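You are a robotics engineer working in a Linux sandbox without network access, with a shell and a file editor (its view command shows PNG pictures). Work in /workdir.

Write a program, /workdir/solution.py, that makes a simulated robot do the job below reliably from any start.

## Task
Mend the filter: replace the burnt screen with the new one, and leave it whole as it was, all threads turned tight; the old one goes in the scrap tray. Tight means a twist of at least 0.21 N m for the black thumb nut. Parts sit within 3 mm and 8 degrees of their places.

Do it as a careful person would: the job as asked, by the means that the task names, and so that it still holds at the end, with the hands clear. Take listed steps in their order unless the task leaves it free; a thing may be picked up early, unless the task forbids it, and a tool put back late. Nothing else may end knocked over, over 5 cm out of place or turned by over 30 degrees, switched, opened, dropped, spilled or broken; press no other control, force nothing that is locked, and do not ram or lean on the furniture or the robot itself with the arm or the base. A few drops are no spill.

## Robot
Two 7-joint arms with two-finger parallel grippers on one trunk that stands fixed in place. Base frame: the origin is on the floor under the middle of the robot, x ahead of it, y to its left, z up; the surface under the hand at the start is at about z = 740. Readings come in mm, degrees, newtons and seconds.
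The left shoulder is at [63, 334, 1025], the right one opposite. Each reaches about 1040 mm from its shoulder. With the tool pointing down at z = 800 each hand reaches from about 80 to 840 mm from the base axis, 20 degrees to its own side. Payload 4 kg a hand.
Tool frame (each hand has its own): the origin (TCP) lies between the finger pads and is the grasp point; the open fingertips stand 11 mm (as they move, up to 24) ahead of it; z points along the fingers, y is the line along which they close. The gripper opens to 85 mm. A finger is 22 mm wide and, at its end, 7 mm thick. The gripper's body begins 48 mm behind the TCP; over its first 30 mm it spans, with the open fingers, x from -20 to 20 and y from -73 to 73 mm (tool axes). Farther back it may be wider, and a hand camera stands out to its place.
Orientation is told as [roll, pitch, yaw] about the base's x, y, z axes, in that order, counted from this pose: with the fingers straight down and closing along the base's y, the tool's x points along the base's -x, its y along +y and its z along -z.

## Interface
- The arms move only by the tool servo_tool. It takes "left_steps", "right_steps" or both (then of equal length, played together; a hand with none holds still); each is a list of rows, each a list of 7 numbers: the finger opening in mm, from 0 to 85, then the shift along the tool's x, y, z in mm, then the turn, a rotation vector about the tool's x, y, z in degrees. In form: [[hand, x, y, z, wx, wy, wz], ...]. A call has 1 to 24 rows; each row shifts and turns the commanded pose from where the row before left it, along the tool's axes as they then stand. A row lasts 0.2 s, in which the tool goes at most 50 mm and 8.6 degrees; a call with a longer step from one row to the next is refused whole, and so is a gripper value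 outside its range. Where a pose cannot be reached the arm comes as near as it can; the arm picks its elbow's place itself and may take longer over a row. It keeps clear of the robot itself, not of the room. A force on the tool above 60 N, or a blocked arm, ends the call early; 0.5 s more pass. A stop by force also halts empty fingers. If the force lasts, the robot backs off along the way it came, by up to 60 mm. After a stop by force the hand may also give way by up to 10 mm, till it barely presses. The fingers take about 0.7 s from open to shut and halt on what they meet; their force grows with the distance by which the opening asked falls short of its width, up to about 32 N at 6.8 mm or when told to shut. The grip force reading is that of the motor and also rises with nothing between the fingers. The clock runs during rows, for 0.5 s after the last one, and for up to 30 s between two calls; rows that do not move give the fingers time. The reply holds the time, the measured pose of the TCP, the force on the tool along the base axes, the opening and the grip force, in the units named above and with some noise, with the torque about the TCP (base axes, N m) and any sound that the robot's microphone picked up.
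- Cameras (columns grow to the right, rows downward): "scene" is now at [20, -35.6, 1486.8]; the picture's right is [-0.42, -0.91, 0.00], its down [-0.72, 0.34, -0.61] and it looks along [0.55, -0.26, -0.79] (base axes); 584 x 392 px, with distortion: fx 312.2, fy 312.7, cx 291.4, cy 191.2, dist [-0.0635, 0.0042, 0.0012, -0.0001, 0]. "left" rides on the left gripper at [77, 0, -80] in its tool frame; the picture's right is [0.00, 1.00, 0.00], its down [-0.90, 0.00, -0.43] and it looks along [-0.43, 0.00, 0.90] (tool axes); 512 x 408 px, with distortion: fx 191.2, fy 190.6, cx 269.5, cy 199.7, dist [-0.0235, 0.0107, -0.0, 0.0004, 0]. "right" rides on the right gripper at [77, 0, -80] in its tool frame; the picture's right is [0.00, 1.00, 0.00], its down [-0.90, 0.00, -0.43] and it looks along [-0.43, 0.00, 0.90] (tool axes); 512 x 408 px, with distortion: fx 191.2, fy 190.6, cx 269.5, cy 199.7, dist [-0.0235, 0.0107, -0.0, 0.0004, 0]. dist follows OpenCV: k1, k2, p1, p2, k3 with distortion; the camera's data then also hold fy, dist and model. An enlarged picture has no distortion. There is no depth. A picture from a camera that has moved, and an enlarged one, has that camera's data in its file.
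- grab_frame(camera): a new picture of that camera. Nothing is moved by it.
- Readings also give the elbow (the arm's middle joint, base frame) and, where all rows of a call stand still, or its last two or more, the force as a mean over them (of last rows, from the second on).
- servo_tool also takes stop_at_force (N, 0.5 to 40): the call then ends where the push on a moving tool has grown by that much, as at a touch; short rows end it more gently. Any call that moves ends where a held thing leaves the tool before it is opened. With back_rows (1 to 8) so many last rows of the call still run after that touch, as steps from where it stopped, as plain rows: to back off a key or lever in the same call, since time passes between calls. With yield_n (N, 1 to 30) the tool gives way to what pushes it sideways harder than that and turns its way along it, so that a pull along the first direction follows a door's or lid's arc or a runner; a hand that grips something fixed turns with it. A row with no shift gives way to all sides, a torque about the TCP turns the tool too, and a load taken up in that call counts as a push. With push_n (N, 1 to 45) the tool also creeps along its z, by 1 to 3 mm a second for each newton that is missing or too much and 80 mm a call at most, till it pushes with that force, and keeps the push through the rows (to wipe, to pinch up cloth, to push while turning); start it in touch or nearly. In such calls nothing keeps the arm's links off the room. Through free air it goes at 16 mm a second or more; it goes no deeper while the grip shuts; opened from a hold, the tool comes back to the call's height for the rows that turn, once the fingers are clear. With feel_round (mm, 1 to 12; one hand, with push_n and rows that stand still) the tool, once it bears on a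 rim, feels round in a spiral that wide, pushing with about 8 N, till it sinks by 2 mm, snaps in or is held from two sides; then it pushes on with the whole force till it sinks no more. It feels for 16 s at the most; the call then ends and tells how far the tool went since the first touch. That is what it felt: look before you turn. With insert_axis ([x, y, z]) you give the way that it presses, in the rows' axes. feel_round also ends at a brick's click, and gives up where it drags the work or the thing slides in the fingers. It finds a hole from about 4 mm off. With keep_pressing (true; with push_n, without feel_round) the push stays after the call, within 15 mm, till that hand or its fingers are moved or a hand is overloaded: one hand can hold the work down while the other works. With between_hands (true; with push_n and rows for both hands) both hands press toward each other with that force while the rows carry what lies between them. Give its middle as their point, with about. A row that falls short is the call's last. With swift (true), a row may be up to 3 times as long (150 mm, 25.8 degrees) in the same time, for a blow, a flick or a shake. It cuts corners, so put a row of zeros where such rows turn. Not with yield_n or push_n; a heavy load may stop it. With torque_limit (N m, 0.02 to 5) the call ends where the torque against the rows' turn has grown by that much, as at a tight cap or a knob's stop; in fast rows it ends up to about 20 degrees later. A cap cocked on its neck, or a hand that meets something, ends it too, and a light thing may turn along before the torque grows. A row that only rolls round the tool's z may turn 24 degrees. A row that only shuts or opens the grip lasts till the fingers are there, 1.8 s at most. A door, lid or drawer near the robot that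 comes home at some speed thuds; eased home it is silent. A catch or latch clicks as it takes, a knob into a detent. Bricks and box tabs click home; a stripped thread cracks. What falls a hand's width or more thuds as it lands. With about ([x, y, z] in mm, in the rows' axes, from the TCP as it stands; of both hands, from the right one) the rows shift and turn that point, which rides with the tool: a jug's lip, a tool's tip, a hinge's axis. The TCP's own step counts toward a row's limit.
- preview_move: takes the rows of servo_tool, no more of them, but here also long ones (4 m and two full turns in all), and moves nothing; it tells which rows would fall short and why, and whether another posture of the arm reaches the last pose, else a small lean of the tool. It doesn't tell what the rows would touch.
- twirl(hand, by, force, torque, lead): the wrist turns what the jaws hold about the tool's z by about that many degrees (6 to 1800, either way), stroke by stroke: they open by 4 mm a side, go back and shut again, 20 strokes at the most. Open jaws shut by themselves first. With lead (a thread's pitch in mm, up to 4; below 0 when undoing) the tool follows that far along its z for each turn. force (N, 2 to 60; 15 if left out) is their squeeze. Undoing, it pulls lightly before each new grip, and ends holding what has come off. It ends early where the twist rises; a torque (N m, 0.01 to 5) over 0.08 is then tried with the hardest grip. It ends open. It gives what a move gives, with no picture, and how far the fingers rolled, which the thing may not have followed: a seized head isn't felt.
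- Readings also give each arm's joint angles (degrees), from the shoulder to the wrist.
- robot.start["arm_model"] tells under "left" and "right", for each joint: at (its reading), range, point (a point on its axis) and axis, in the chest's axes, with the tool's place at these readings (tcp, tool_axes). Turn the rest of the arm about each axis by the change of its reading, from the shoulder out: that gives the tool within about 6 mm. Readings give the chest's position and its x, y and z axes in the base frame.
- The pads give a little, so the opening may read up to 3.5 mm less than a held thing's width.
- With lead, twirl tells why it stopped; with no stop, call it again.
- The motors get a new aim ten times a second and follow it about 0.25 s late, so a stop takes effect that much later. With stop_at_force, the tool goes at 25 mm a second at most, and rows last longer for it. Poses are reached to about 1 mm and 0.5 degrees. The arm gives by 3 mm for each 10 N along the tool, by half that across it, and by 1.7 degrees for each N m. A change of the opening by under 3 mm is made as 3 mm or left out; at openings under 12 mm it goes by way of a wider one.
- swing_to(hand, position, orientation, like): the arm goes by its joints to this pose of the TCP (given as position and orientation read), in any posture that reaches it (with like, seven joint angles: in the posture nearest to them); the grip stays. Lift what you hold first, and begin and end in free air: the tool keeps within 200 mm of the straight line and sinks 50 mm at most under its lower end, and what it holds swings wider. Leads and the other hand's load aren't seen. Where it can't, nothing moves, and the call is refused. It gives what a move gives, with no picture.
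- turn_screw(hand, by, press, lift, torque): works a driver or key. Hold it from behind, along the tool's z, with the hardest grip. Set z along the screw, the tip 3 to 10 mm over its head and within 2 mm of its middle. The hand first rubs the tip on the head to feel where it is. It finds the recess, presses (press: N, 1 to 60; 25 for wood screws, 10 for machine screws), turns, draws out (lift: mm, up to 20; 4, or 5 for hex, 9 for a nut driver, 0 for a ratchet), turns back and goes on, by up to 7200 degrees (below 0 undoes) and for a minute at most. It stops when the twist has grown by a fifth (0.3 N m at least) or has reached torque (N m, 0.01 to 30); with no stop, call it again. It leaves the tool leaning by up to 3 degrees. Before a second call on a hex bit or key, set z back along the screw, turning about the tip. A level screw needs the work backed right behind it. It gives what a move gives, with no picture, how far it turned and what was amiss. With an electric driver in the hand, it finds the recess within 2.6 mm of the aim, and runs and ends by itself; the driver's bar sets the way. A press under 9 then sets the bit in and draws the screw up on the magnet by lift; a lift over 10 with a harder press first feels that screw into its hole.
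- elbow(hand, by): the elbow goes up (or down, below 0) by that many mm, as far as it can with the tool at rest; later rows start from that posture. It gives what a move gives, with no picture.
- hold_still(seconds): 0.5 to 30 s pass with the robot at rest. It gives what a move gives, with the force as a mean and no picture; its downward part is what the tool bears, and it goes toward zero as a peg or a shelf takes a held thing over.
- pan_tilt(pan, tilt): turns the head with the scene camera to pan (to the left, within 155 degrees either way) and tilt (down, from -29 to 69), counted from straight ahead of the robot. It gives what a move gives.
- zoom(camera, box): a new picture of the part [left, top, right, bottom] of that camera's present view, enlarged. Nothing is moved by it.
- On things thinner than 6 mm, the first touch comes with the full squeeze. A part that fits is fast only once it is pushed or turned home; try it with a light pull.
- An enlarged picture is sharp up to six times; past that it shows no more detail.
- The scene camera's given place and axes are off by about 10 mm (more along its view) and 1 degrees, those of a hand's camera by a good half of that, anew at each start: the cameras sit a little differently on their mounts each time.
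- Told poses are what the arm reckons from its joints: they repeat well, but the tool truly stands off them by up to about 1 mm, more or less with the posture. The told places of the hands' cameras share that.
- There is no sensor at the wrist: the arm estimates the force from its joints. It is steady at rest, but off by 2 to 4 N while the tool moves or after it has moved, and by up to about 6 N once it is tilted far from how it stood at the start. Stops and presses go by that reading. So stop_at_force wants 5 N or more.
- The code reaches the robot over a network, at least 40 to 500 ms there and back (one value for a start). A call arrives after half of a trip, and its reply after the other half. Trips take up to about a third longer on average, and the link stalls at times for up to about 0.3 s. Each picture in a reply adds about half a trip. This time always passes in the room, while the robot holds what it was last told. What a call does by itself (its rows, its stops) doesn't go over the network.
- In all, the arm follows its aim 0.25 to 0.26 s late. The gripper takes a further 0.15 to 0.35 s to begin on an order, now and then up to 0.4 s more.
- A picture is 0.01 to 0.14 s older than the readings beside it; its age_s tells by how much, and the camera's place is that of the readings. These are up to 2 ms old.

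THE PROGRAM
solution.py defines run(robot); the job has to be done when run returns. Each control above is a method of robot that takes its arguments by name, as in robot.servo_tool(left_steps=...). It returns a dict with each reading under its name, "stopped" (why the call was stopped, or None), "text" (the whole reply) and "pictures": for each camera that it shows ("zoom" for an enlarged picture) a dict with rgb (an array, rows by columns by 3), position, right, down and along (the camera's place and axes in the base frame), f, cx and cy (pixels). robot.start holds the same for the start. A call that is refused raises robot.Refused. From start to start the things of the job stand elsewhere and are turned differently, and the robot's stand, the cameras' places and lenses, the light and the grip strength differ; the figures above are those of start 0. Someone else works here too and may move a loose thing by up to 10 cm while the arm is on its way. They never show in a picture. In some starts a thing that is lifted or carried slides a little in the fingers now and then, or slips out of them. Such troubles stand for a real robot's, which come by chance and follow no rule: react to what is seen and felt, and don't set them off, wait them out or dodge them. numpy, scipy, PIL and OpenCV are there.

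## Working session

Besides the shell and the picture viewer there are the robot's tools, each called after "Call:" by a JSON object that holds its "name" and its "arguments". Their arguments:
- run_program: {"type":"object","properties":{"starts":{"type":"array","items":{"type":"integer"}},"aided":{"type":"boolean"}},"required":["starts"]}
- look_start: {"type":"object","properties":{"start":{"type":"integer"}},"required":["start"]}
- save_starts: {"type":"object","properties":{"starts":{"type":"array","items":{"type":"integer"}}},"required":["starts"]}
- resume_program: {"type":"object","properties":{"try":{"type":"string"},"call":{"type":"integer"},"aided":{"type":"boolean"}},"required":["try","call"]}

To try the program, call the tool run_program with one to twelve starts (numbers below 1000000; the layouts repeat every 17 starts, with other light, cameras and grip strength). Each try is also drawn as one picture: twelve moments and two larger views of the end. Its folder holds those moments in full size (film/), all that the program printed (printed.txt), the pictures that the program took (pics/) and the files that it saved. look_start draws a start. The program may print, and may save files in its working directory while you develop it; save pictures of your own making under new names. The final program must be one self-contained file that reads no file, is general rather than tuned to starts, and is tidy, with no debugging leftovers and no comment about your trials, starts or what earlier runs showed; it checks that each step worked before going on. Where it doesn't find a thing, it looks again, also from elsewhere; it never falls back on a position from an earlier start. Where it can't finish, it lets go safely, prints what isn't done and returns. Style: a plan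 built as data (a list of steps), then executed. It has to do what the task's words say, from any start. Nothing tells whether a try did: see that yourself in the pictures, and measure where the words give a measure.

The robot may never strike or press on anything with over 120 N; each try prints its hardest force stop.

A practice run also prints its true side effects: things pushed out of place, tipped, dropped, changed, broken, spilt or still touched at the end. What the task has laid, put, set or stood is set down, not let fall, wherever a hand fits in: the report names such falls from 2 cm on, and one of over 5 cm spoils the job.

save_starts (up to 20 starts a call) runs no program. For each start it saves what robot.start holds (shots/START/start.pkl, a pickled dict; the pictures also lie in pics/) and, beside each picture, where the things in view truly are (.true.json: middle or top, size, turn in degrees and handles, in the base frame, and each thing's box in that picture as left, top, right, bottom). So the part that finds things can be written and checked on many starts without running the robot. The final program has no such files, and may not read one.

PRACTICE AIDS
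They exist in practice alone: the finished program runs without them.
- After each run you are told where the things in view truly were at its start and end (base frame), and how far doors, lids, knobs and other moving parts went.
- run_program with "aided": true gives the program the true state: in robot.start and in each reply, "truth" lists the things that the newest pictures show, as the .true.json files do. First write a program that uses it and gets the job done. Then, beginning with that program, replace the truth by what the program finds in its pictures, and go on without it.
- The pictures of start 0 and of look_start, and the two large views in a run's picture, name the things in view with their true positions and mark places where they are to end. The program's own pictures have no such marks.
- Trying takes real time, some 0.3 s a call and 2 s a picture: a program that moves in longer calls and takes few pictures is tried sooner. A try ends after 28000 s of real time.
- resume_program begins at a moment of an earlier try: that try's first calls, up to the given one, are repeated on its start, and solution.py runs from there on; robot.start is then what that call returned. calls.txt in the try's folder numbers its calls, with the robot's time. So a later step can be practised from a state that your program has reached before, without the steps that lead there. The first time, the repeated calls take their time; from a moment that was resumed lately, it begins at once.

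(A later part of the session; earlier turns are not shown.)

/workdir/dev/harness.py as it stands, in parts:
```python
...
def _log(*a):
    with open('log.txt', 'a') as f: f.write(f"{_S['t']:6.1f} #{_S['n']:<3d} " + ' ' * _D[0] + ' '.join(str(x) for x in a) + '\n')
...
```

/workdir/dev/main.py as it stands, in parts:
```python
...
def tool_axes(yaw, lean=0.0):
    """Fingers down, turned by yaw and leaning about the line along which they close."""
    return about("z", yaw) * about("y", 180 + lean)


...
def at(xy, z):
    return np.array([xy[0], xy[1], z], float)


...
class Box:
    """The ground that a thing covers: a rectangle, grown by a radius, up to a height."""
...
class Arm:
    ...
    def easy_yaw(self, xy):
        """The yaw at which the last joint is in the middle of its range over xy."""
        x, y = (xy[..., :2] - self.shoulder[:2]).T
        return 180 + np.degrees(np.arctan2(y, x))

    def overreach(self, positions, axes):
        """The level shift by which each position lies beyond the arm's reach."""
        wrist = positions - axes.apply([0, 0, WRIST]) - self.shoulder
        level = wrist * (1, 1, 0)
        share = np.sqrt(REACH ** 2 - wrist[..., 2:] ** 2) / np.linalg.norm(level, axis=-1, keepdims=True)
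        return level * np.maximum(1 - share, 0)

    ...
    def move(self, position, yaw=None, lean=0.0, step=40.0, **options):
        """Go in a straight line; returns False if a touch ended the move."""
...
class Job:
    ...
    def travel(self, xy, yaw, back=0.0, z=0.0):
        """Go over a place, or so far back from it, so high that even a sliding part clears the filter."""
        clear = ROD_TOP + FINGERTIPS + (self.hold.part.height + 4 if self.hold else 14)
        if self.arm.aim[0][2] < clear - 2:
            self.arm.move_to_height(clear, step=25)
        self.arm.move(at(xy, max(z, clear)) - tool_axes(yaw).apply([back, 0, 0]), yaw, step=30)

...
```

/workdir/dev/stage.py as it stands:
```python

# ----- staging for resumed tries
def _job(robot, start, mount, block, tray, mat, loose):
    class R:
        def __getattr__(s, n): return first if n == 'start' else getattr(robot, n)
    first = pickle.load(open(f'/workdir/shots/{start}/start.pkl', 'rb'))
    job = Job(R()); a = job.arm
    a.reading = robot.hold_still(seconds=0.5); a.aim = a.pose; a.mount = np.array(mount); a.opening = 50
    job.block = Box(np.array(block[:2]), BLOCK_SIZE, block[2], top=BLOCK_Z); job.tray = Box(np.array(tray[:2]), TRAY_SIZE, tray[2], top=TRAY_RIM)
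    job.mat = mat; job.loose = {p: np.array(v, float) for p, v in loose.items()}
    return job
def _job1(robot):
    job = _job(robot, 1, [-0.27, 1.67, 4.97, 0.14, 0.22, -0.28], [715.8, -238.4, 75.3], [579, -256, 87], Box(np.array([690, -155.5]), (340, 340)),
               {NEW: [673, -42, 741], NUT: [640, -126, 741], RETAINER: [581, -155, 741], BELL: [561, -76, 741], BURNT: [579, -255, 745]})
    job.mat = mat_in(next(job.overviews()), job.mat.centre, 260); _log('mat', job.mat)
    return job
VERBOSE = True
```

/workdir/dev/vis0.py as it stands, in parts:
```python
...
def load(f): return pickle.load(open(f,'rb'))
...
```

```bash
cd /workdir && cut -c1-220 runs/015_start1/log.txt | head -40
```

```text
 398.3 #1   . hold_still {'seconds': 0.5} [673.4, -41.8, 826.7] [0.0, -0.1, -150.0] F [0.3, 1.2, -1.1] w 46.4 j [25.1, 62.9, 0.1, 41.9, -0.1, 75.3, 5.0] E [401.0, -176.1, 1216.9]   
 398.3 #1   #### d 0 lift False
 399.9 #2   . servo_tool {} [673.1, -42.1, 905.0] [0.0, 0.1, -150.0] F [0.5, 0.4, -0.7] w 50.5 j [25.1, 59.7, 0.1, 34.5, -0.1, 85.8, 4.9] E [390.9, -180.9, 1236.9]   
 401.3 #3   . servo_tool {} [669.5, -70.9, 960.1] [0.1, 0.3, -156.7] F [0.7, 0.9, -1.5] w 50.5 j [23.2, 55.4, 1.0, 33.5, -0.8, 90.8, 0.7] E [380.0, -198.0, 1263.9]   
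 402.8 #4   . servo_tool {} [669.9, -71.0, 959.7] [0.0, 20.0, -156.5] F [1.6, -0.9, -0.6] w 50.5 j [22.8, 38.2, 0.0, 71.2, -0.3, 50.6, 0.8] E [302.1, -234.2, 1354.9]   
 404.3 #5   . servo_tool {} [670.1, -69.8, 960.1] [-0.1, 39.8, -156.5] F [2.2, -1.7, -0.7] w 50.5 j [22.1, 30.6, -0.9, 96.4, -0.3, 13.2, 1.1] E [260.0, -254.0, 1386.9]   
 405.8 #6   . servo_tool {} [669.8, -70.1, 960.3] [0.1, 60.2, -156.5] F [0.9, -0.8, -2.4] w 50.5 j [21.3, 32.6, -1.9, 115.1, -0.2, -27.9, 1.3] E [273.0, -253.0, 1378.9]   
 407.0 #7   . servo_tool {} [669.9, -70.0, 900.2] [0.1, 60.2, -156.5] F [3.7, -0.7, -1.1] w 50.5 j [20.3, 40.7, -3.3, 116.7, -0.9, -37.6, 2.9] E [319.0, -239.9, 1344.0]   
 408.1 #8   . servo_tool {} [670.1, -69.7, 960.2] [0.1, 60.2, -156.5] F [2.1, -1.8, -2.5] w 50.5 j [20.3, 32.7, -3.4, 115.0, -1.5, -27.8, 3.1] E [275.1, -255.9, 1378.9]   
 411.1 #9   . servo_tool {} [670.1, -70.0, 960.4] [-0.1, -0.1, -156.3] F [0.9, -0.1, -0.9] w 50.5 j [23.7, 56.1, 3.0, 32.0, -2.7, 92.1, 1.6] E [382.0, -195.0, 1259.1]   
 411.1 #9   #### d -45 lift False
 413.1 #10  . servo_tool {} [670.7, -69.4, 960.2] [-0.2, 0.1, 158.7] F [1.9, 0.8, -0.5] w 50.5 j [25.5, 55.8, 9.7, 32.6, -8.1, 91.7, -41.6] E [377.1, -184.8, 1260.0]   
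 414.5 #11  . servo_tool {} [669.3, -70.3, 960.3] [-0.2, 20.0, 158.5] F [0.1, 0.1, -2.2] w 50.5 j [38.3, 43.4, 17.4, 62.4, 3.2, 61.9, -49.5] E [290.9, -154.1, 1328.9]   
 415.9 #12  . servo_tool {} [669.6, -69.8, 959.7] [0.4, 39.9, 158.8] F [2.3, -0.6, -1.8] w 50.5 j [56.0, 41.7, 32.2, 80.7, 18.6, 40.3, -68.6] E [223.1, -98.8, 1336.8]   
 417.2 #13  . servo_tool {} [670.0, -70.0, 960.1] [0.0, 59.8, 158.5] F [1.7, 1.2, -3.3] w 50.5 j [76.2, 53.4, 56.2, 93.3, 30.1, 23.2, -93.0] E [148.9, -0.9, 1270.9]   
 418.4 #14  . servo_tool {} [670.2, -70.1, 900.2] [-0.1, 60.0, 158.3] F [4.2, 1.5, -3.0] w 50.5 j [76.6, 61.4, 57.3, 94.8, 28.0, 17.7, -97.9] E [154.0, 29.9, 1221.1]   
 419.6 #15  . servo_tool {} [670.3, -70.1, 960.4] [0.0, 59.9, 158.4] F [3.3, -0.3, -2.8] w 50.5 j [76.5, 53.8, 56.8, 93.2, 29.1, 23.1, -92.2] E [148.0, 1.1, 1269.1]   
 422.0 #16  . servo_tool {} [669.8, -69.8, 960.0] [-0.1, 0.4, 158.7] F [1.1, -1.4, -1.1] w 50.5 j [25.5, 55.4, 9.3, 33.5, -7.5, 91.1, -41.7] E [375.9, -185.0, 1263.1]   
 422.0 #16  #### d 30 lift False
 424.8 #17  . servo_tool {} [670.4, -69.8, 959.7] [0.2, 0.0, -126.5] F [-0.1, 0.7, -2.5] w 50.5 j [22.4, 56.1, -2.4, 32.3, 2.2, 91.5, 29.8] E [384.8, -202.1, 1260.2]   
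 426.2 #18  . servo_tool {} [670.1, -69.8, 959.7] [0.0, 20.0, -126.4] F [1.2, 0.4, -1.1] w 50.5 j [12.7, 41.3, -9.8, 66.3, -5.7, 56.4, 36.9] E [330.9, -275.1, 1341.8]   
 427.6 #19  . servo_tool {} [670.5, -70.4, 960.0] [0.1, 39.9, -126.5] F [1.6, -1.1, -1.1] w 50.5 j [-5.0, 37.9, -27.0, 88.0, -19.6, 27.1, 56.3] E [315.0, -358.0, 1358.9]   
 429.8 #20  . servo_tool {} [667.8, -54.0, 958.8] [1.1, 57.2, -125.2] F [3.6, 0.9, 0.7] w 50.5 j [-25.4, 51.6, -57.0, 100.9, -24.0, 1.2, 76.7] E [351.0, -477.0, 1290.1] (right hand): the arm was blocked (upper arm on som
 429.8 #20  Traceback (most recent call last):
  File "solution.py", line 1106, in run
    try: _run(_Proxy(robot))
         ~~~~^^^^^^^^^^^^^^^
  File "solution.py", line 1137, in _run
    a.move(at(xy, 960), easy + d, lean)
    ~~~~~~^^^^^^^^^^^^^^^^^^^^^^^^^^^^^
  File "solution.py", line 440, in move
    raise Setback(stopped)
<run_path>.Setback: stopped in row 4 (right hand): the arm was blocked (upper arm on something outside); the commanded pose is now the measured one

 429.8 #20  real 41.05499315261841
```

View /workdir/runs/015_start1/film.png

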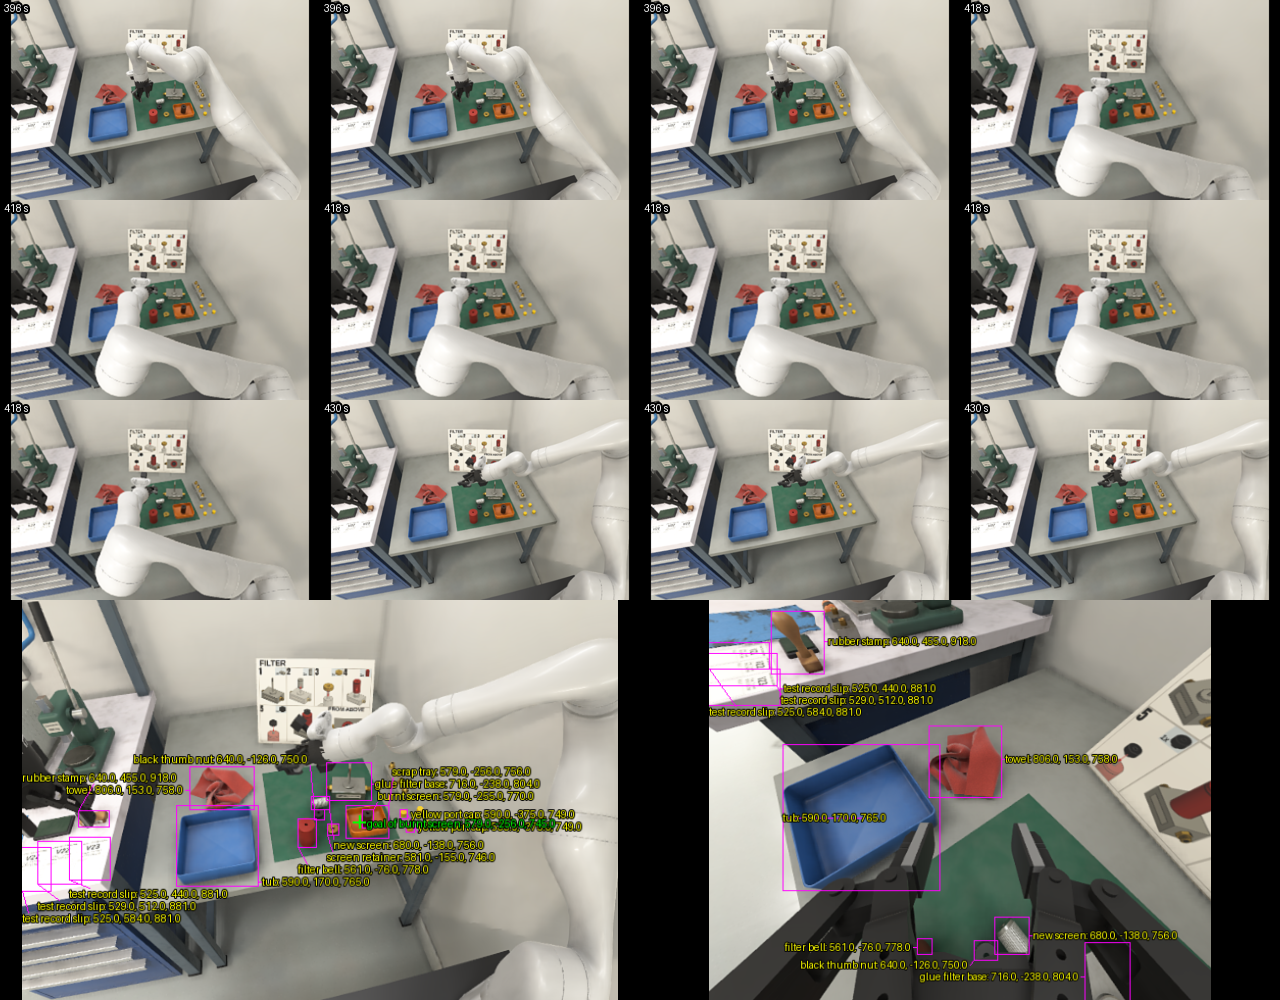

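```bash
cd /workdir && cat > dev/t2.py <<'EOF'
def _run(robot):
    job = _job(robot, 1, [-0.27, 1.67, 4.97, 0.14, 0.22, -0.28], [715.8, -238.4, 75.3], [579, -256, 87], Box(np.array([690, -155.5]), (340, 340)), {})
    a = job.arm
    for xy in (np.array([670., -70.]), np.array([560., -280.])):
        easy = a.easy_yaw(xy)
        for d, lean in ((4, 60), (-4, 60), (-10, 60), (-20, 60), (-35, 60), (-10, 70), (-30, 70), (90, -30), (120, -30), (45, -30), (-90, 30), (-45, 30)):
            _log('#### d', d, 'lean', lean)
            try:
                job.travel(xy, easy + d, z=980)
                a.move(at(xy, 980), easy + d, lean)
                a.move(at(xy, 880))
                a.move(at(xy, 980))
            except Trouble as e:
                _log('TROUBLE', e)
EOF
cat dev/main.py dev/harness.py dev/stage.py dev/t2.py > solution.py; python - <<'EOF'
import json,glob
for s in range(17):
    fs=glob.glob(f'/workdir/shots/{s}/pics/*scene*.true.json')
    if not fs: print(s,'none'); continue
    t=json.load(open(fs[0]))
    t=t if isinstance(t,list) else t.get('things',t)
    print(s,[(x['name'],x.get('centre')) for x in t if x['name'] in('glue manifold','tub')])
EOF
```

```text
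0 [('glue manifold', [565.0, -405.0, 763.0]), ('tub', [440.0, 170.0, 765.0])]
1 [('tub', [590.0, 170.0, 765.0]), ('glue manifold', [715.0, -405.0, 763.0])]
2 [('glue manifold', [615.0, -405.0, 763.0]), ('tub', [490.0, 170.0, 765.0])]
3 [('tub', [390.0, 220.0, 765.0]), ('glue manifold', [515.0, -355.0, 763.0])]
4 [('glue manifold', [615.0, -405.0, 763.0]), ('tub', [490.0, 170.0, 765.0])]
5 [('glue manifold', [615.0, -355.0, 763.0]), ('tub', [490.0, 220.0, 765.0])]
6 [('glue manifold', [565.0, -355.0, 763.0]), ('tub', [440.0, 220.0, 765.0])]
7 [('tub', [540.0, 120.0, 765.0]), ('glue manifold', [665.0, -455.0, 763.0])]
8 [('glue manifold', [565.0, -405.0, 763.0]), ('tub', [440.0, 170.0, 765.0])]
9 [('glue manifold', [615.0, -355.0, 763.0]), ('tub', [490.0, 220.0, 765.0])]
10 [('tub', [490.0, 220.0, 765.0]), ('glue manifold', [615.0, -355.0, 763.0])]
11 [('tub', [390.0, 220.0, 765.0]), ('glue manifold', [515.0, -355.0, 763.0])]
12 [('tub', [590.0, 170.0, 765.0])]
13 [('glue manifold', [615.0, -355.0, 763.0]), ('tub', [490.0, 220.0, 765.0])]
14 [('glue manifold', [565.0, -455.0, 763.0]), ('tub', [440.0, 120.0, 765.0])]
15 [('tub', [490.0, 220.0, 765.0]), ('glue manifold', [615.0, -355.0, 763.0])]
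16 [('tub', [490.0, 220.0, 765.0]), ('glue manifold', [615.0, -355.0, 763.0])]
```

Call:
{"name": "resume_program", "arguments": {"try": "011_start1", "call": 126, "aided": false}}

```text
start 1: the program ran to its end; ended at 624 s after 118 calls; force stops 0; side effects: none; picture: runs/016_start1/film.png
truly, at the start (base frame, mm): glue filter base middle [716.0, -238.0, 804.0], turned -105.0 degrees; new screen middle [673.0, -42.0, 766.0], turned -82.0 degrees; filter bell middle [716.0, -238.0, 815.0], turned -105.0 degrees; black thumb nut middle [716.0, -238.0, 862.0], turned -105.0 degrees; scrap tray top [579.0, -256.0, 745.0], turned -93.0 degrees; yellow port cap middle [535.0, -375.0, 749.0], turned -90.0 degrees; yellow port cap middle [535.0, -430.0, 749.0], turned -90.0 degrees; yellow port cap middle [590.0, -375.0, 749.0], turned -90.0 degrees; yellow port cap middle [590.0, -430.0, 749.0], turned -90.0 degrees; scrap tray middle [579.0, -256.0, 756.0], turned -93.0 degrees; tub middle [590.0, 170.0, 765.0], turned -90.0 degrees; glue manifold middle [715.0, -405.0, 763.0], turned 180.0 degrees; towel middle [806.0, 153.0, 758.0], its own corners [[789.0, 156.0, 741.0], [780.0, 84.0, 743.0], [758.0, 94.0, 749.0], [826.0, 267.0, 741.0]], 24% lying open
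truly, at the end (base frame, mm): glue filter base middle [716.0, -238.0, 804.0], turned -105.0 degrees; new screen middle [680.0, -138.0, 756.0], turned -177.0 degrees; screen retainer middle [581.0, -155.0, 746.0], turned -38.0 degrees; filter bell middle [561.0, -76.0, 778.0], turned -98.0 degrees; black thumb nut middle [640.0, -126.0, 750.0], turned -128.0 degrees; burnt screen middle [579.0, -255.0, 770.0], turned -68.0 degrees; scrap tray top [579.0, -256.0, 745.0], turned -93.0 degrees; scrap tray middle [579.0, -256.0, 756.0], turned -93.0 degrees; yellow port cap middle [535.0, -375.0, 749.0], turned -90.0 degrees; yellow port cap middle [590.0, -375.0, 749.0], turned -90.0 degrees; yellow port cap middle [535.0, -430.0, 749.0], turned -90.0 degrees; yellow port cap middle [590.0, -430.0, 749.0], turned -90.0 degrees; test record slip middle [525.0, 440.0, 881.0], its own corners [[475.0, 474.0, 880.0], [475.0, 406.0, 881.0], [575.0, 406.0, 880.0], [575.0, 474.0, 880.0]], 100% lying open; glue manifold middle [715.0, -405.0, 763.0], turned 180.0 degrees; test record slip middle [529.0, 512.0, 881.0], its own corners [[479.0, 546.0, 880.0], [479.0, 478.0, 880.0], [579.0, 478.0, 880.0], [579.0, 546.0, 880.0]], 100% lying open; rubber stamp middle [640.0, 455.0, 918.0], turned -90.0 degrees
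```

```bash
cd /workdir && grep -v "F \[.*960\|xxxx" runs/016_start1/log.txt | sed 's/servo_tool {}//; s/F \[[^]]*\] w [0-9.]*//; s/  */ /g' | cut -c1-190 | awk '/####/ || /TROUBLE/ || /blocked/ || / 8[78][0-9]\.[0-9]\]/ || /short/'
```

```text
 398.3 #1 #### d 4 lean 60
 405.6 #5 . [669.2, -70.0, 880.0] [0.1, 60.1, -152.4] j [7.3, 45.4, -18.1, 116.4, -0.2, -39.6, 14.9] E [357.0, -298.0, 1321.9] 
 407.0 #6 #### d -4 lean 60
 414.3 #9 . [669.8, -70.7, 880.4] [0.3, 60.0, -160.2] j [26.8, 43.3, 2.1, 116.9, -6.7, -40.1, 1.1] E [319.9, -205.1, 1331.0] 
 415.6 #10 #### d -10 lean 60
 422.9 #13 . [670.4, -69.8, 879.2] [0.2, 59.8, -166.3] j [45.2, 45.3, 22.9, 116.1, -7.7, -36.1, -15.2] E [276.0, -119.9, 1318.9] 
 424.3 #14 #### d -20 lean 60
 431.3 #17 . [670.5, -70.9, 879.9] [-0.4, 59.9, -176.9] j [66.4, 54.0, 47.9, 113.3, -5.9, -24.8, -40.8] E [203.8, -19.1, 1269.2] 
 432.7 #18 #### d -35 lean 60
 439.4 #21 . [670.3, -70.8, 879.6] [-0.1, 60.1, 168.3] j [78.3, 64.9, 62.6, 103.8, 4.1, -1.7, -72.0] E [146.2, 44.1, 1198.0] 
 440.8 #22 #### d -10 lean 70
 448.5 #25 . [670.5, -69.9, 879.9] [0.5, 69.9, -165.8] j [53.8, 54.7, 33.8, 120.4, -8.3, -53.7, -26.9] E [268.9, -54.9, 1264.9] 
 449.9 #26 #### d -30 lean 70
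 457.5 #29 . [670.6, -70.2, 879.2] [-0.4, 69.8, 173.0] j [78.3, 68.2, 58.1, 110.1, -34.1, -20.5, -36.2] E [147.8, 52.9, 1176.0] 
 458.9 #30 #### d 90 lean -30
 468.5 #34 . [669.9, -69.8, 880.2] [0.0, -30.1, -66.5] j [24.9, 68.0, -43.5, 39.2, 66.7, 96.4, 62.3] E [415.0, -173.0, 1185.9] 
 469.9 #35 #### d 120 lean -30
 475.2 #38 . [670.7, -70.6, 879.9] [0.0, -30.0, -36.5] j [14.8, 59.5, -49.5, 66.7, 73.9, 78.5, 73.4] E [409.8, -244.9, 1242.1] 
 476.6 #39 #### d 45 lean -30
 484.6 #42 . [614.8, -104.0, 879.7] [0.0, -30.2, -111.4] j [34.7, 72.2, 24.1, 19.7, -1.7, 111.7, 45.9] E [392.8, -106.0, 1151.0] 
 486.1 #43 #### d -90 lean 30
 502.9 #54 . [669.6, -70.2, 879.9] [0.0, 30.0, 113.5] j [44.2, 63.4, 26.9, 41.4, 6.0, 81.9, -98.1] E [335.1, -71.1, 1211.0] 
 504.3 #55 #### d -45 lean 30
 510.1 #58 . [669.7, -70.2, 879.4] [-0.2, 29.8, 158.4] j [45.2, 46.3, 20.7, 78.3, 14.1, 40.1, -63.9] E [279.9, -117.1, 1314.2] 
 511.5 #59 #### d 4 lean 60
 518.3 #62 . [559.9, -278.9, 890.7] [1.8, 59.9, -167.9] j [-29.2, 46.8, -42.4, 145.1, -9.8, -64.0, 34.4] E [321.9, -484.0, 1316.0] (right hand): the arm was blocked (upper arm on something o
 518.3 #62 TROUBLE stopped in row 4 (right hand): the arm was blocked (upper arm on something outside); the commanded pose is now the measured one
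 518.3 #62 #### d -4 lean 60
 528.5 #66 . [559.4, -279.0, 890.6] [1.5, 59.8, -176.5] j [-26.4, 53.0, -53.7, 145.0, -27.6, -76.7, 40.5] E [355.0, -485.0, 1282.0] (right hand): the arm was blocked (upper arm on something 
 528.5 #66 TROUBLE stopped in row 4 (right hand): the arm was blocked (upper arm on something outside); the commanded pose is now the measured one
 528.5 #66 #### d -10 lean 60
 530.4 #68 . [559.5, -273.7, 905.4] [1.7, 57.2, -176.2] j [-28.7, 48.0, -58.3, 142.7, -34.8, -68.8, 44.1] E [326.9, -485.8, 1309.9] stopped in row 2 (right hand): the arm was blocked; the co
 530.4 #68 TROUBLE stopped in row 2 (right hand): the arm was blocked; the commanded pose is now the measured one
 530.4 #68 #### d -20 lean 60
 538.0 #71 . [559.7, -280.0, 880.0] [0.3, 59.7, 166.6] j [-5.5, 49.5, -43.0, 139.8, -47.5, -81.8, 23.7] E [375.1, -368.0, 1302.0] 
 539.5 #72 #### d -35 lean 60
 546.3 #75 . [559.8, -280.1, 880.4] [0.0, 59.9, 151.2] j [10.8, 45.8, -31.9, 130.1, -68.3, -76.7, 18.3] E [355.0, -279.9, 1320.9] 
 547.6 #76 #### d -10 lean 70
 564.1 #86 . [560.4, -272.0, 990.1] [3.0, 69.4, -179.9] j [-27.6, 48.4, -71.0, 145.0, -41.2, -88.0, 45.3] E [331.0, -482.0, 1309.0] (right hand): the arm was blocked (upper arm on something 
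 564.1 #86 TROUBLE stopped in row 2 (right hand): the arm was blocked (upper arm on something outside); the commanded pose is now the measured one
 564.1 #86 #### d -30 lean 70
 567.0 #87 . [560.4, -270.3, 996.4] [1.5, 36.3, 168.5] j [-36.3, 35.9, -81.3, 113.6, -100.3, -62.5, 88.4] E [249.1, -482.0, 1368.9] (right hand): the arm was blocked (upper arm on something 
 567.0 #87 TROUBLE stopped in row 8 (right hand): the arm was blocked (upper arm on something outside); the commanded pose is now the measured one
 567.0 #87 #### d 90 lean -30
 578.5 #91 . [560.4, -280.2, 879.6] [-0.2, -30.0, -83.8] j [13.0, 42.8, -16.5, 86.1, -138.2, -70.6, -131.1] E [338.0, -271.3, 1334.9] 
 579.9 #92 #### d 120 lean -30
 585.2 #95 . [559.8, -280.5, 879.9] [0.3, -30.0, -54.1] j [9.1, 35.0, -20.4, 103.5, -124.4, -52.5, -118.6] E [297.0, -298.0, 1371.0] 
 586.6 #96 #### d 45 lean -30
 593.2 #99 . [560.0, -280.4, 879.7] [0.0, -30.2, -128.7] j [9.8, 53.9, -13.9, 61.4, -154.0, -93.0, -154.5] E [395.0, -277.9, 1273.9] 
 594.5 #100 #### d -90 lean 30
 618.9 #116 . [559.8, -279.4, 879.6] [0.4, 29.9, 96.0] j [-5.9, 54.5, -55.2, 85.1, -115.2, -90.2, 34.0] E [396.8, -372.9, 1272.8] 
 620.3 #117 #### d -45 lean 30
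 623.7 #118 . [559.3, -270.3, 992.7] [-0.3, 5.0, 138.1] j [-28.1, 46.7, -75.9, 81.0, -129.9, -85.6, 92.0] E [321.9, -480.9, 1318.0] (right hand): the arm was blocked (upper arm on something 
 623.7 #118 TROUBLE stopped in row 11 (right hand): the arm was blocked (upper arm on something outside); the commanded pose is now the measured one
```

```bash
cd /workdir && sed -n '/d -90 lean 30/,/d -45 lean 30/p' runs/016_start1/log.txt | head -14 | sed 's/servo_tool {}//; s/F \[[^]]*\] w [0-9.]*//; s/  */ /g' | cut -c1-170; cat > dev/t2.py <<'EOF'
def _run(robot):
    job = _job(robot, 1, [-0.27, 1.67, 4.97, 0.14, 0.22, -0.28], [715.8, -238.4, 75.3], [579, -256, 87], Box(np.array([690, -155.5]), (340, 340)), {})
    a = job.arm
    for xy in (np.array([620., -100.]), np.array([560., -280.]), np.array([400., -150.])):
        easy = a.easy_yaw(xy)
        for d, lean in ((-60, 60), (-90, 60), (-120, 60), (-60, 70), (-90, 70), (90, -30), (120, -30), (45, -30), (0, -30), (-90, 30)):
            if a.overreach(at(xy, 880), tool_axes(easy + d, lean)).any():
                continue
            _log('#### d', d, 'lean', lean)
            try:
                job.travel(xy, easy + d, z=960)
                a.move(at(xy, 960), easy + d, lean)
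                a.move(at(xy, 880))
                a.move(at(xy, 960))
            except Trouble as e:
                _log('TROUBLE', e)
EOF
cat dev/main.py dev/harness.py dev/stage.py dev/t2.py > solution.py
```

```text
 486.1 #43 #### d -90 lean 30
 487.1 #44 . [592.0, -117.8, 981.8] [1.0, -28.5, -114.9] j [33.1, 61.9, 14.8, 22.5, 7.0, 117.4, 43.9] E [375.1, -132.1, 1222.1] 
 488.2 #45 . [592.0, -117.7, 982.2] [1.0, -28.4, -114.9] j [33.1, 61.9, 14.9, 22.5, 6.9, 117.4, 43.9] E [375.1, -132.1, 1222.1] 
 489.4 #46 . [592.1, -117.7, 982.2] [1.0, -28.4, -114.9] j [33.1, 61.9, 14.9, 22.5, 6.9, 117.4, 43.9] E [375.1, -132.1, 1222.1] 
 490.6 #47 . [592.1, -117.7, 982.2] [1.0, -28.4, -114.9] j [33.1, 61.9, 14.9, 22.5, 6.9, 117.4, 43.9] E [375.1, -132.1, 1222.1] 
 491.7 #48 . [591.5, -118.7, 984.5] [1.4, -26.5, -121.1] j [31.2, 61.6, 12.4, 21.7, 6.2, 118.2, 37.9] E [379.9, -142.3, 1224.0] 
 492.8 #49 . [591.3, -118.7, 984.0] [1.4, -26.6, -121.0] j [31.2, 61.7, 12.4, 21.7, 6.1, 118.2, 38.0] E [380.1, -141.9, 1223.1] 
 494.0 #50 . [591.3, -118.7, 984.1] [1.4, -26.6, -121.0] j [31.2, 61.6, 12.4, 21.7, 6.1, 118.2, 38.0] E [380.1, -141.9, 1223.1] 
 495.2 #51 . [591.3, -118.7, 984.0] [1.4, -26.6, -121.0] j [31.2, 61.7, 12.4, 21.7, 6.1, 118.2, 38.0] E [380.1, -141.9, 1223.1] 
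 500.0 #52 . [669.7, -70.4, 980.0] [-0.1, -0.1, 113.3] j [26.2, 56.0, 14.2, 28.8, -11.9, 95.8, -86.0] E [376.1, -180.9, 1258.9] 
 501.6 #53 . [669.8, -70.4, 980.2] [-0.1, 30.0, 113.6] j [42.0, 60.5, 27.4, 28.2, 6.4, 96.3, -93.1] E [337.0, -88.1, 1229.1] 
 502.9 #54 . [669.6, -70.2, 879.9] [0.0, 30.0, 113.5] j [44.2, 63.4, 26.9, 41.4, 6.0, 81.9, -98.1] E [335.1, -71.1, 1211.0] 
 504.3 #55 . [670.1, -70.1, 981.0] [-0.2, 29.9, 113.5] j [41.9, 60.6, 27.3, 27.9, 6.4, 96.4, -93.1] E [338.0, -89.1, 1229.0] 
 504.3 #55 #### d -45 lean 30
```

Call:
{"name": "resume_program", "arguments": {"try": "011_start1", "call": 126, "aided": false}}

```text
start 1: the program ran to its end; ended at 629 s after 132 calls; force stops 0; side effects: none; picture: runs/017_start1/film.png
truly, at the start (base frame, mm): glue filter base middle [716.0, -238.0, 804.0], turned -105.0 degrees; new screen middle [673.0, -42.0, 766.0], turned -82.0 degrees; filter bell middle [716.0, -238.0, 815.0], turned -105.0 degrees; black thumb nut middle [716.0, -238.0, 862.0], turned -105.0 degrees; scrap tray top [579.0, -256.0, 745.0], turned -93.0 degrees; yellow port cap middle [535.0, -375.0, 749.0], turned -90.0 degrees; yellow port cap middle [535.0, -430.0, 749.0], turned -90.0 degrees; yellow port cap middle [590.0, -375.0, 749.0], turned -90.0 degrees; yellow port cap middle [590.0, -430.0, 749.0], turned -90.0 degrees; scrap tray middle [579.0, -256.0, 756.0], turned -93.0 degrees; tub middle [590.0, 170.0, 765.0], turned -90.0 degrees; glue manifold middle [715.0, -405.0, 763.0], turned 180.0 degrees; towel middle [806.0, 153.0, 758.0], its own corners [[789.0, 156.0, 741.0], [780.0, 84.0, 743.0], [758.0, 94.0, 749.0], [826.0, 267.0, 741.0]], 24% lying open
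truly, at the end (base frame, mm): glue filter base middle [716.0, -238.0, 804.0], turned -105.0 degrees; new screen middle [680.0, -138.0, 756.0], turned -177.0 degrees; screen retainer middle [581.0, -155.0, 746.0], turned -38.0 degrees; filter bell middle [561.0, -76.0, 778.0], turned -98.0 degrees; black thumb nut middle [640.0, -126.0, 750.0], turned -128.0 degrees; burnt screen middle [579.0, -255.0, 770.0], turned -68.0 degrees; scrap tray top [579.0, -256.0, 745.0], turned -93.0 degrees; scrap tray middle [579.0, -256.0, 756.0], turned -93.0 degrees; test record slip middle [525.0, 440.0, 881.0], its own corners [[475.0, 474.0, 880.0], [475.0, 406.0, 881.0], [575.0, 406.0, 880.0], [575.0, 474.0, 880.0]], 100% lying open; test record slip middle [529.0, 512.0, 881.0], its own corners [[479.0, 546.0, 880.0], [479.0, 478.0, 880.0], [579.0, 478.0, 880.0], [579.0, 546.0, 880.0]], 100% lying open; yellow port cap middle [535.0, -375.0, 749.0], turned -90.0 degrees; rubber stamp middle [640.0, 455.0, 918.0], turned -90.0 degrees; yellow port cap middle [590.0, -375.0, 749.0], turned -90.0 degrees; yellow port cap middle [535.0, -430.0, 749.0], turned -90.0 degrees; test record slip middle [525.0, 584.0, 881.0], its own corners [[475.0, 618.0, 880.0], [475.0, 550.0, 880.0], [575.0, 550.0, 880.0], [575.0, 618.0, 880.0]], 100% lying open; yellow port cap middle [590.0, -430.0, 749.0], turned -90.0 degrees
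```

```bash
cd /workdir && sed 's/servo_tool {}//; s/F \[[^]]*\] w [0-9.]*//; s/  */ /g' runs/017_start1/log.txt | cut -c1-170 | awk '/####/ || /TROUBLE/ || /blocked/ || / 8[78][0-9]\.[0-9]\]/ || /short/'
```

```text
 398.3 #1 #### d -60 lean 60
 406.2 #5 . [619.9, -100.7, 879.7] [0.1, 60.2, 143.0] j [76.4, 61.6, 50.0, 91.9, 30.4, 36.7, -110.4] E [155.0, 30.0, 1220.9] 
 407.6 #6 #### d -90 lean 60
 414.6 #9 . [619.8, -100.4, 879.7] [-0.1, 60.0, 112.7] j [62.0, 71.4, 43.7, 54.2, 16.4, 81.0, -109.9] E [254.1, 19.9, 1154.9] 
 416.0 #10 #### d -60 lean 70
 423.1 #13 . [619.6, -100.0, 879.6] [0.1, 70.2, 142.9] j [81.3, 70.4, 55.3, 91.8, 32.9, 37.7, -118.9] E [128.0, 62.1, 1160.9] 
 424.5 #14 #### d -90 lean 70
 431.9 #17 . [620.0, -100.2, 879.9] [-0.3, 69.9, 112.3] j [63.6, 77.9, 47.1, 50.0, 19.5, 85.8, -112.1] E [250.0, 36.2, 1108.9] 
 433.2 #18 #### d 90 lean -30
 444.2 #22 . [620.0, -100.2, 879.9] [-0.3, -30.1, -67.0] j [21.9, 58.5, -36.4, 59.7, 57.5, 88.2, 53.5] E [394.0, -203.1, 1248.1] 
 445.6 #23 #### d 120 lean -30
 450.9 #26 . [619.5, -100.1, 879.3] [-0.3, -29.8, -37.1] j [13.8, 51.3, -43.0, 81.1, 67.9, 71.3, 66.8] E [378.0, -259.0, 1290.9] 
 452.3 #27 #### d -90 lean 30
 462.4 #31 . [619.8, -100.0, 880.0] [-0.1, 29.8, 112.9] j [31.5, 53.7, -11.6, 61.0, 38.8, 78.5, -118.5] E [352.3, -157.9, 1275.1] 
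 463.8 #32 #### d -60 lean 60
 469.7 #35 . [559.9, -280.0, 880.2] [0.3, 60.0, 126.7] j [35.0, 45.6, -4.0, 109.4, 76.5, 66.2, -152.4] E [308.9, -162.1, 1319.0] 
 470.9 #36 #### d -90 lean 60
 477.6 #39 . [560.3, -280.3, 880.2] [0.3, 60.1, 96.1] j [33.2, 56.1, -0.9, 79.5, 50.7, 86.2, -141.8] E [355.2, -143.1, 1259.1] 
 478.8 #40 #### d -120 lean 60
 485.8 #43 . [559.9, -280.8, 880.2] [-0.2, 60.0, 66.2] j [26.8, 69.1, 2.9, 47.3, 35.3, 110.8, -140.2] E [413.1, -157.1, 1175.1] 
 486.9 #44 #### d -60 lean 70
 494.7 #47 . [559.2, -280.1, 879.6] [-0.1, 70.0, 125.9] j [40.1, 52.3, -1.1, 108.7, 79.2, 73.5, -160.3] E [317.8, -119.9, 1282.1] 
 496.1 #48 #### d -90 lean 70
 503.4 #51 . [559.8, -280.0, 879.8] [-0.2, 70.0, 96.2] j [36.7, 61.9, 1.6, 77.1, 54.1, 91.8, -144.6] E [361.0, -113.2, 1223.0] 
 504.8 #52 #### d 90 lean -30
 509.8 #53 . [559.2, -279.6, 962.2] [0.9, 29.5, -158.6] j [-46.7, 29.8, -65.4, 112.3, 45.6, 30.5, -22.4] E [194.0, -485.1, 1393.1] (right hand): the arm was blocked (uppe
 509.8 #53 TROUBLE stopped in row 20 (right hand): the arm was blocked (upper arm on something outside); the commanded pose is now the measured one
 509.8 #53 #### d 120 lean -30
 511.5 #54 . [559.0, -272.7, 970.6] [2.5, 29.7, -154.5] j [-46.4, 28.9, -65.7, 111.6, 42.9, 30.9, -17.1] E [190.1, -480.1, 1396.0] (right hand): the arm was blocked (uppe
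 511.5 #54 TROUBLE stopped in row 2 (right hand): the arm was blocked (upper arm on something outside); the commanded pose is now the measured one
 511.5 #54 #### d 45 lean -30
 513.4 #55 . [560.3, -271.5, 980.5] [4.1, 26.4, -149.7] j [-44.9, 29.1, -65.7, 107.2, 37.9, 37.3, -8.2] E [194.9, -476.9, 1395.0] (right hand): the arm was blocked (upper
 513.4 #55 TROUBLE stopped in row 3 (right hand): the arm was blocked (upper arm on something outside); the commanded pose is now the measured one
 513.4 #55 #### d 0 lean -30
 518.8 #58 . [560.0, -280.3, 880.1] [0.0, -30.1, -174.0] j [-7.9, 64.3, -41.9, 48.4, 29.3, 106.5, -17.2] E [432.9, -389.1, 1211.2] 
 520.0 #59 #### d -90 lean 30
 526.5 #62 . [559.8, -279.8, 879.8] [0.1, 30.0, 96.3] j [14.0, 42.3, -14.8, 86.4, 40.9, 69.8, -130.4] E [335.1, -267.0, 1336.7] 
 527.9 #63 #### d -60 lean 60
 534.4 #66 . [399.9, -150.4, 880.0] [0.4, 60.3, 149.2] j [59.4, 42.7, -15.6, 127.2, 75.1, 73.1, -170.6] E [210.1, -89.0, 1335.2] 
 535.8 #67 #### d -90 lean 60
 558.4 #83 TROUBLE the arm does not reach its aim
 558.4 #83 #### d -120 lean 60
 560.7 #84 . [401.4, -128.6, 967.9] [15.1, -18.7, -16.5] j [-28.5, 45.7, -103.3, 123.1, 70.0, 69.4, 64.4] E [314.2, -483.0, 1323.1] (right hand): the arm was blocked (upp
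 560.7 #84 TROUBLE stopped in row 5 (right hand): the arm was blocked (upper arm on something outside); the commanded pose is now the measured one
 560.7 #84 #### d -60 lean 70
 571.7 #88 . [400.0, -150.1, 879.9] [0.1, 69.9, 148.8] j [74.2, 49.2, -0.2, 126.2, 72.9, 71.4, -175.4] E [152.2, -25.0, 1300.0] 
 573.1 #89 #### d -90 lean 70
 591.7 #105 TROUBLE the arm does not reach its aim
 591.7 #105 #### d 90 lean -30
 604.7 #117 TROUBLE the arm does not reach its aim
 604.7 #117 #### d 120 lean -30
 612.2 #123 . [402.1, -139.8, 964.3] [20.6, 37.9, -123.0] j [-36.4, 39.0, -103.0, 142.5, 97.2, 56.4, -78.2] E [260.9, -495.1, 1356.3] (right hand): the arm was blocked (u
 612.2 #123 TROUBLE stopped in row 6 (right hand): the arm was blocked (upper arm on something outside); the commanded pose is now the measured one
 612.2 #123 #### d 45 lean -30
 614.3 #124 . [397.8, -131.1, 969.8] [21.1, 35.7, -119.4] j [-39.1, 34.1, -102.2, 140.1, 92.7, 49.0, -70.6] E [231.0, -486.1, 1377.1] (right hand): the arm was blocked (u
 614.3 #124 TROUBLE stopped in row 2 (right hand): the arm was blocked (upper arm on something outside); the commanded pose is now the measured one
 614.3 #124 #### d 0 lean -30
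 619.5 #127 . [400.1, -150.3, 879.7] [0.0, -29.9, -151.3] j [-3.8, 63.4, -70.0, 82.0, 40.7, 99.0, -40.1] E [432.0, -364.8, 1218.1] 
 620.8 #128 #### d -90 lean 30
 627.6 #131 . [399.4, -150.8, 879.9] [0.1, 29.9, 118.8] j [21.5, 37.4, -41.7, 109.0, 52.2, 72.1, -152.4] E [297.1, -243.9, 1362.1] 
```

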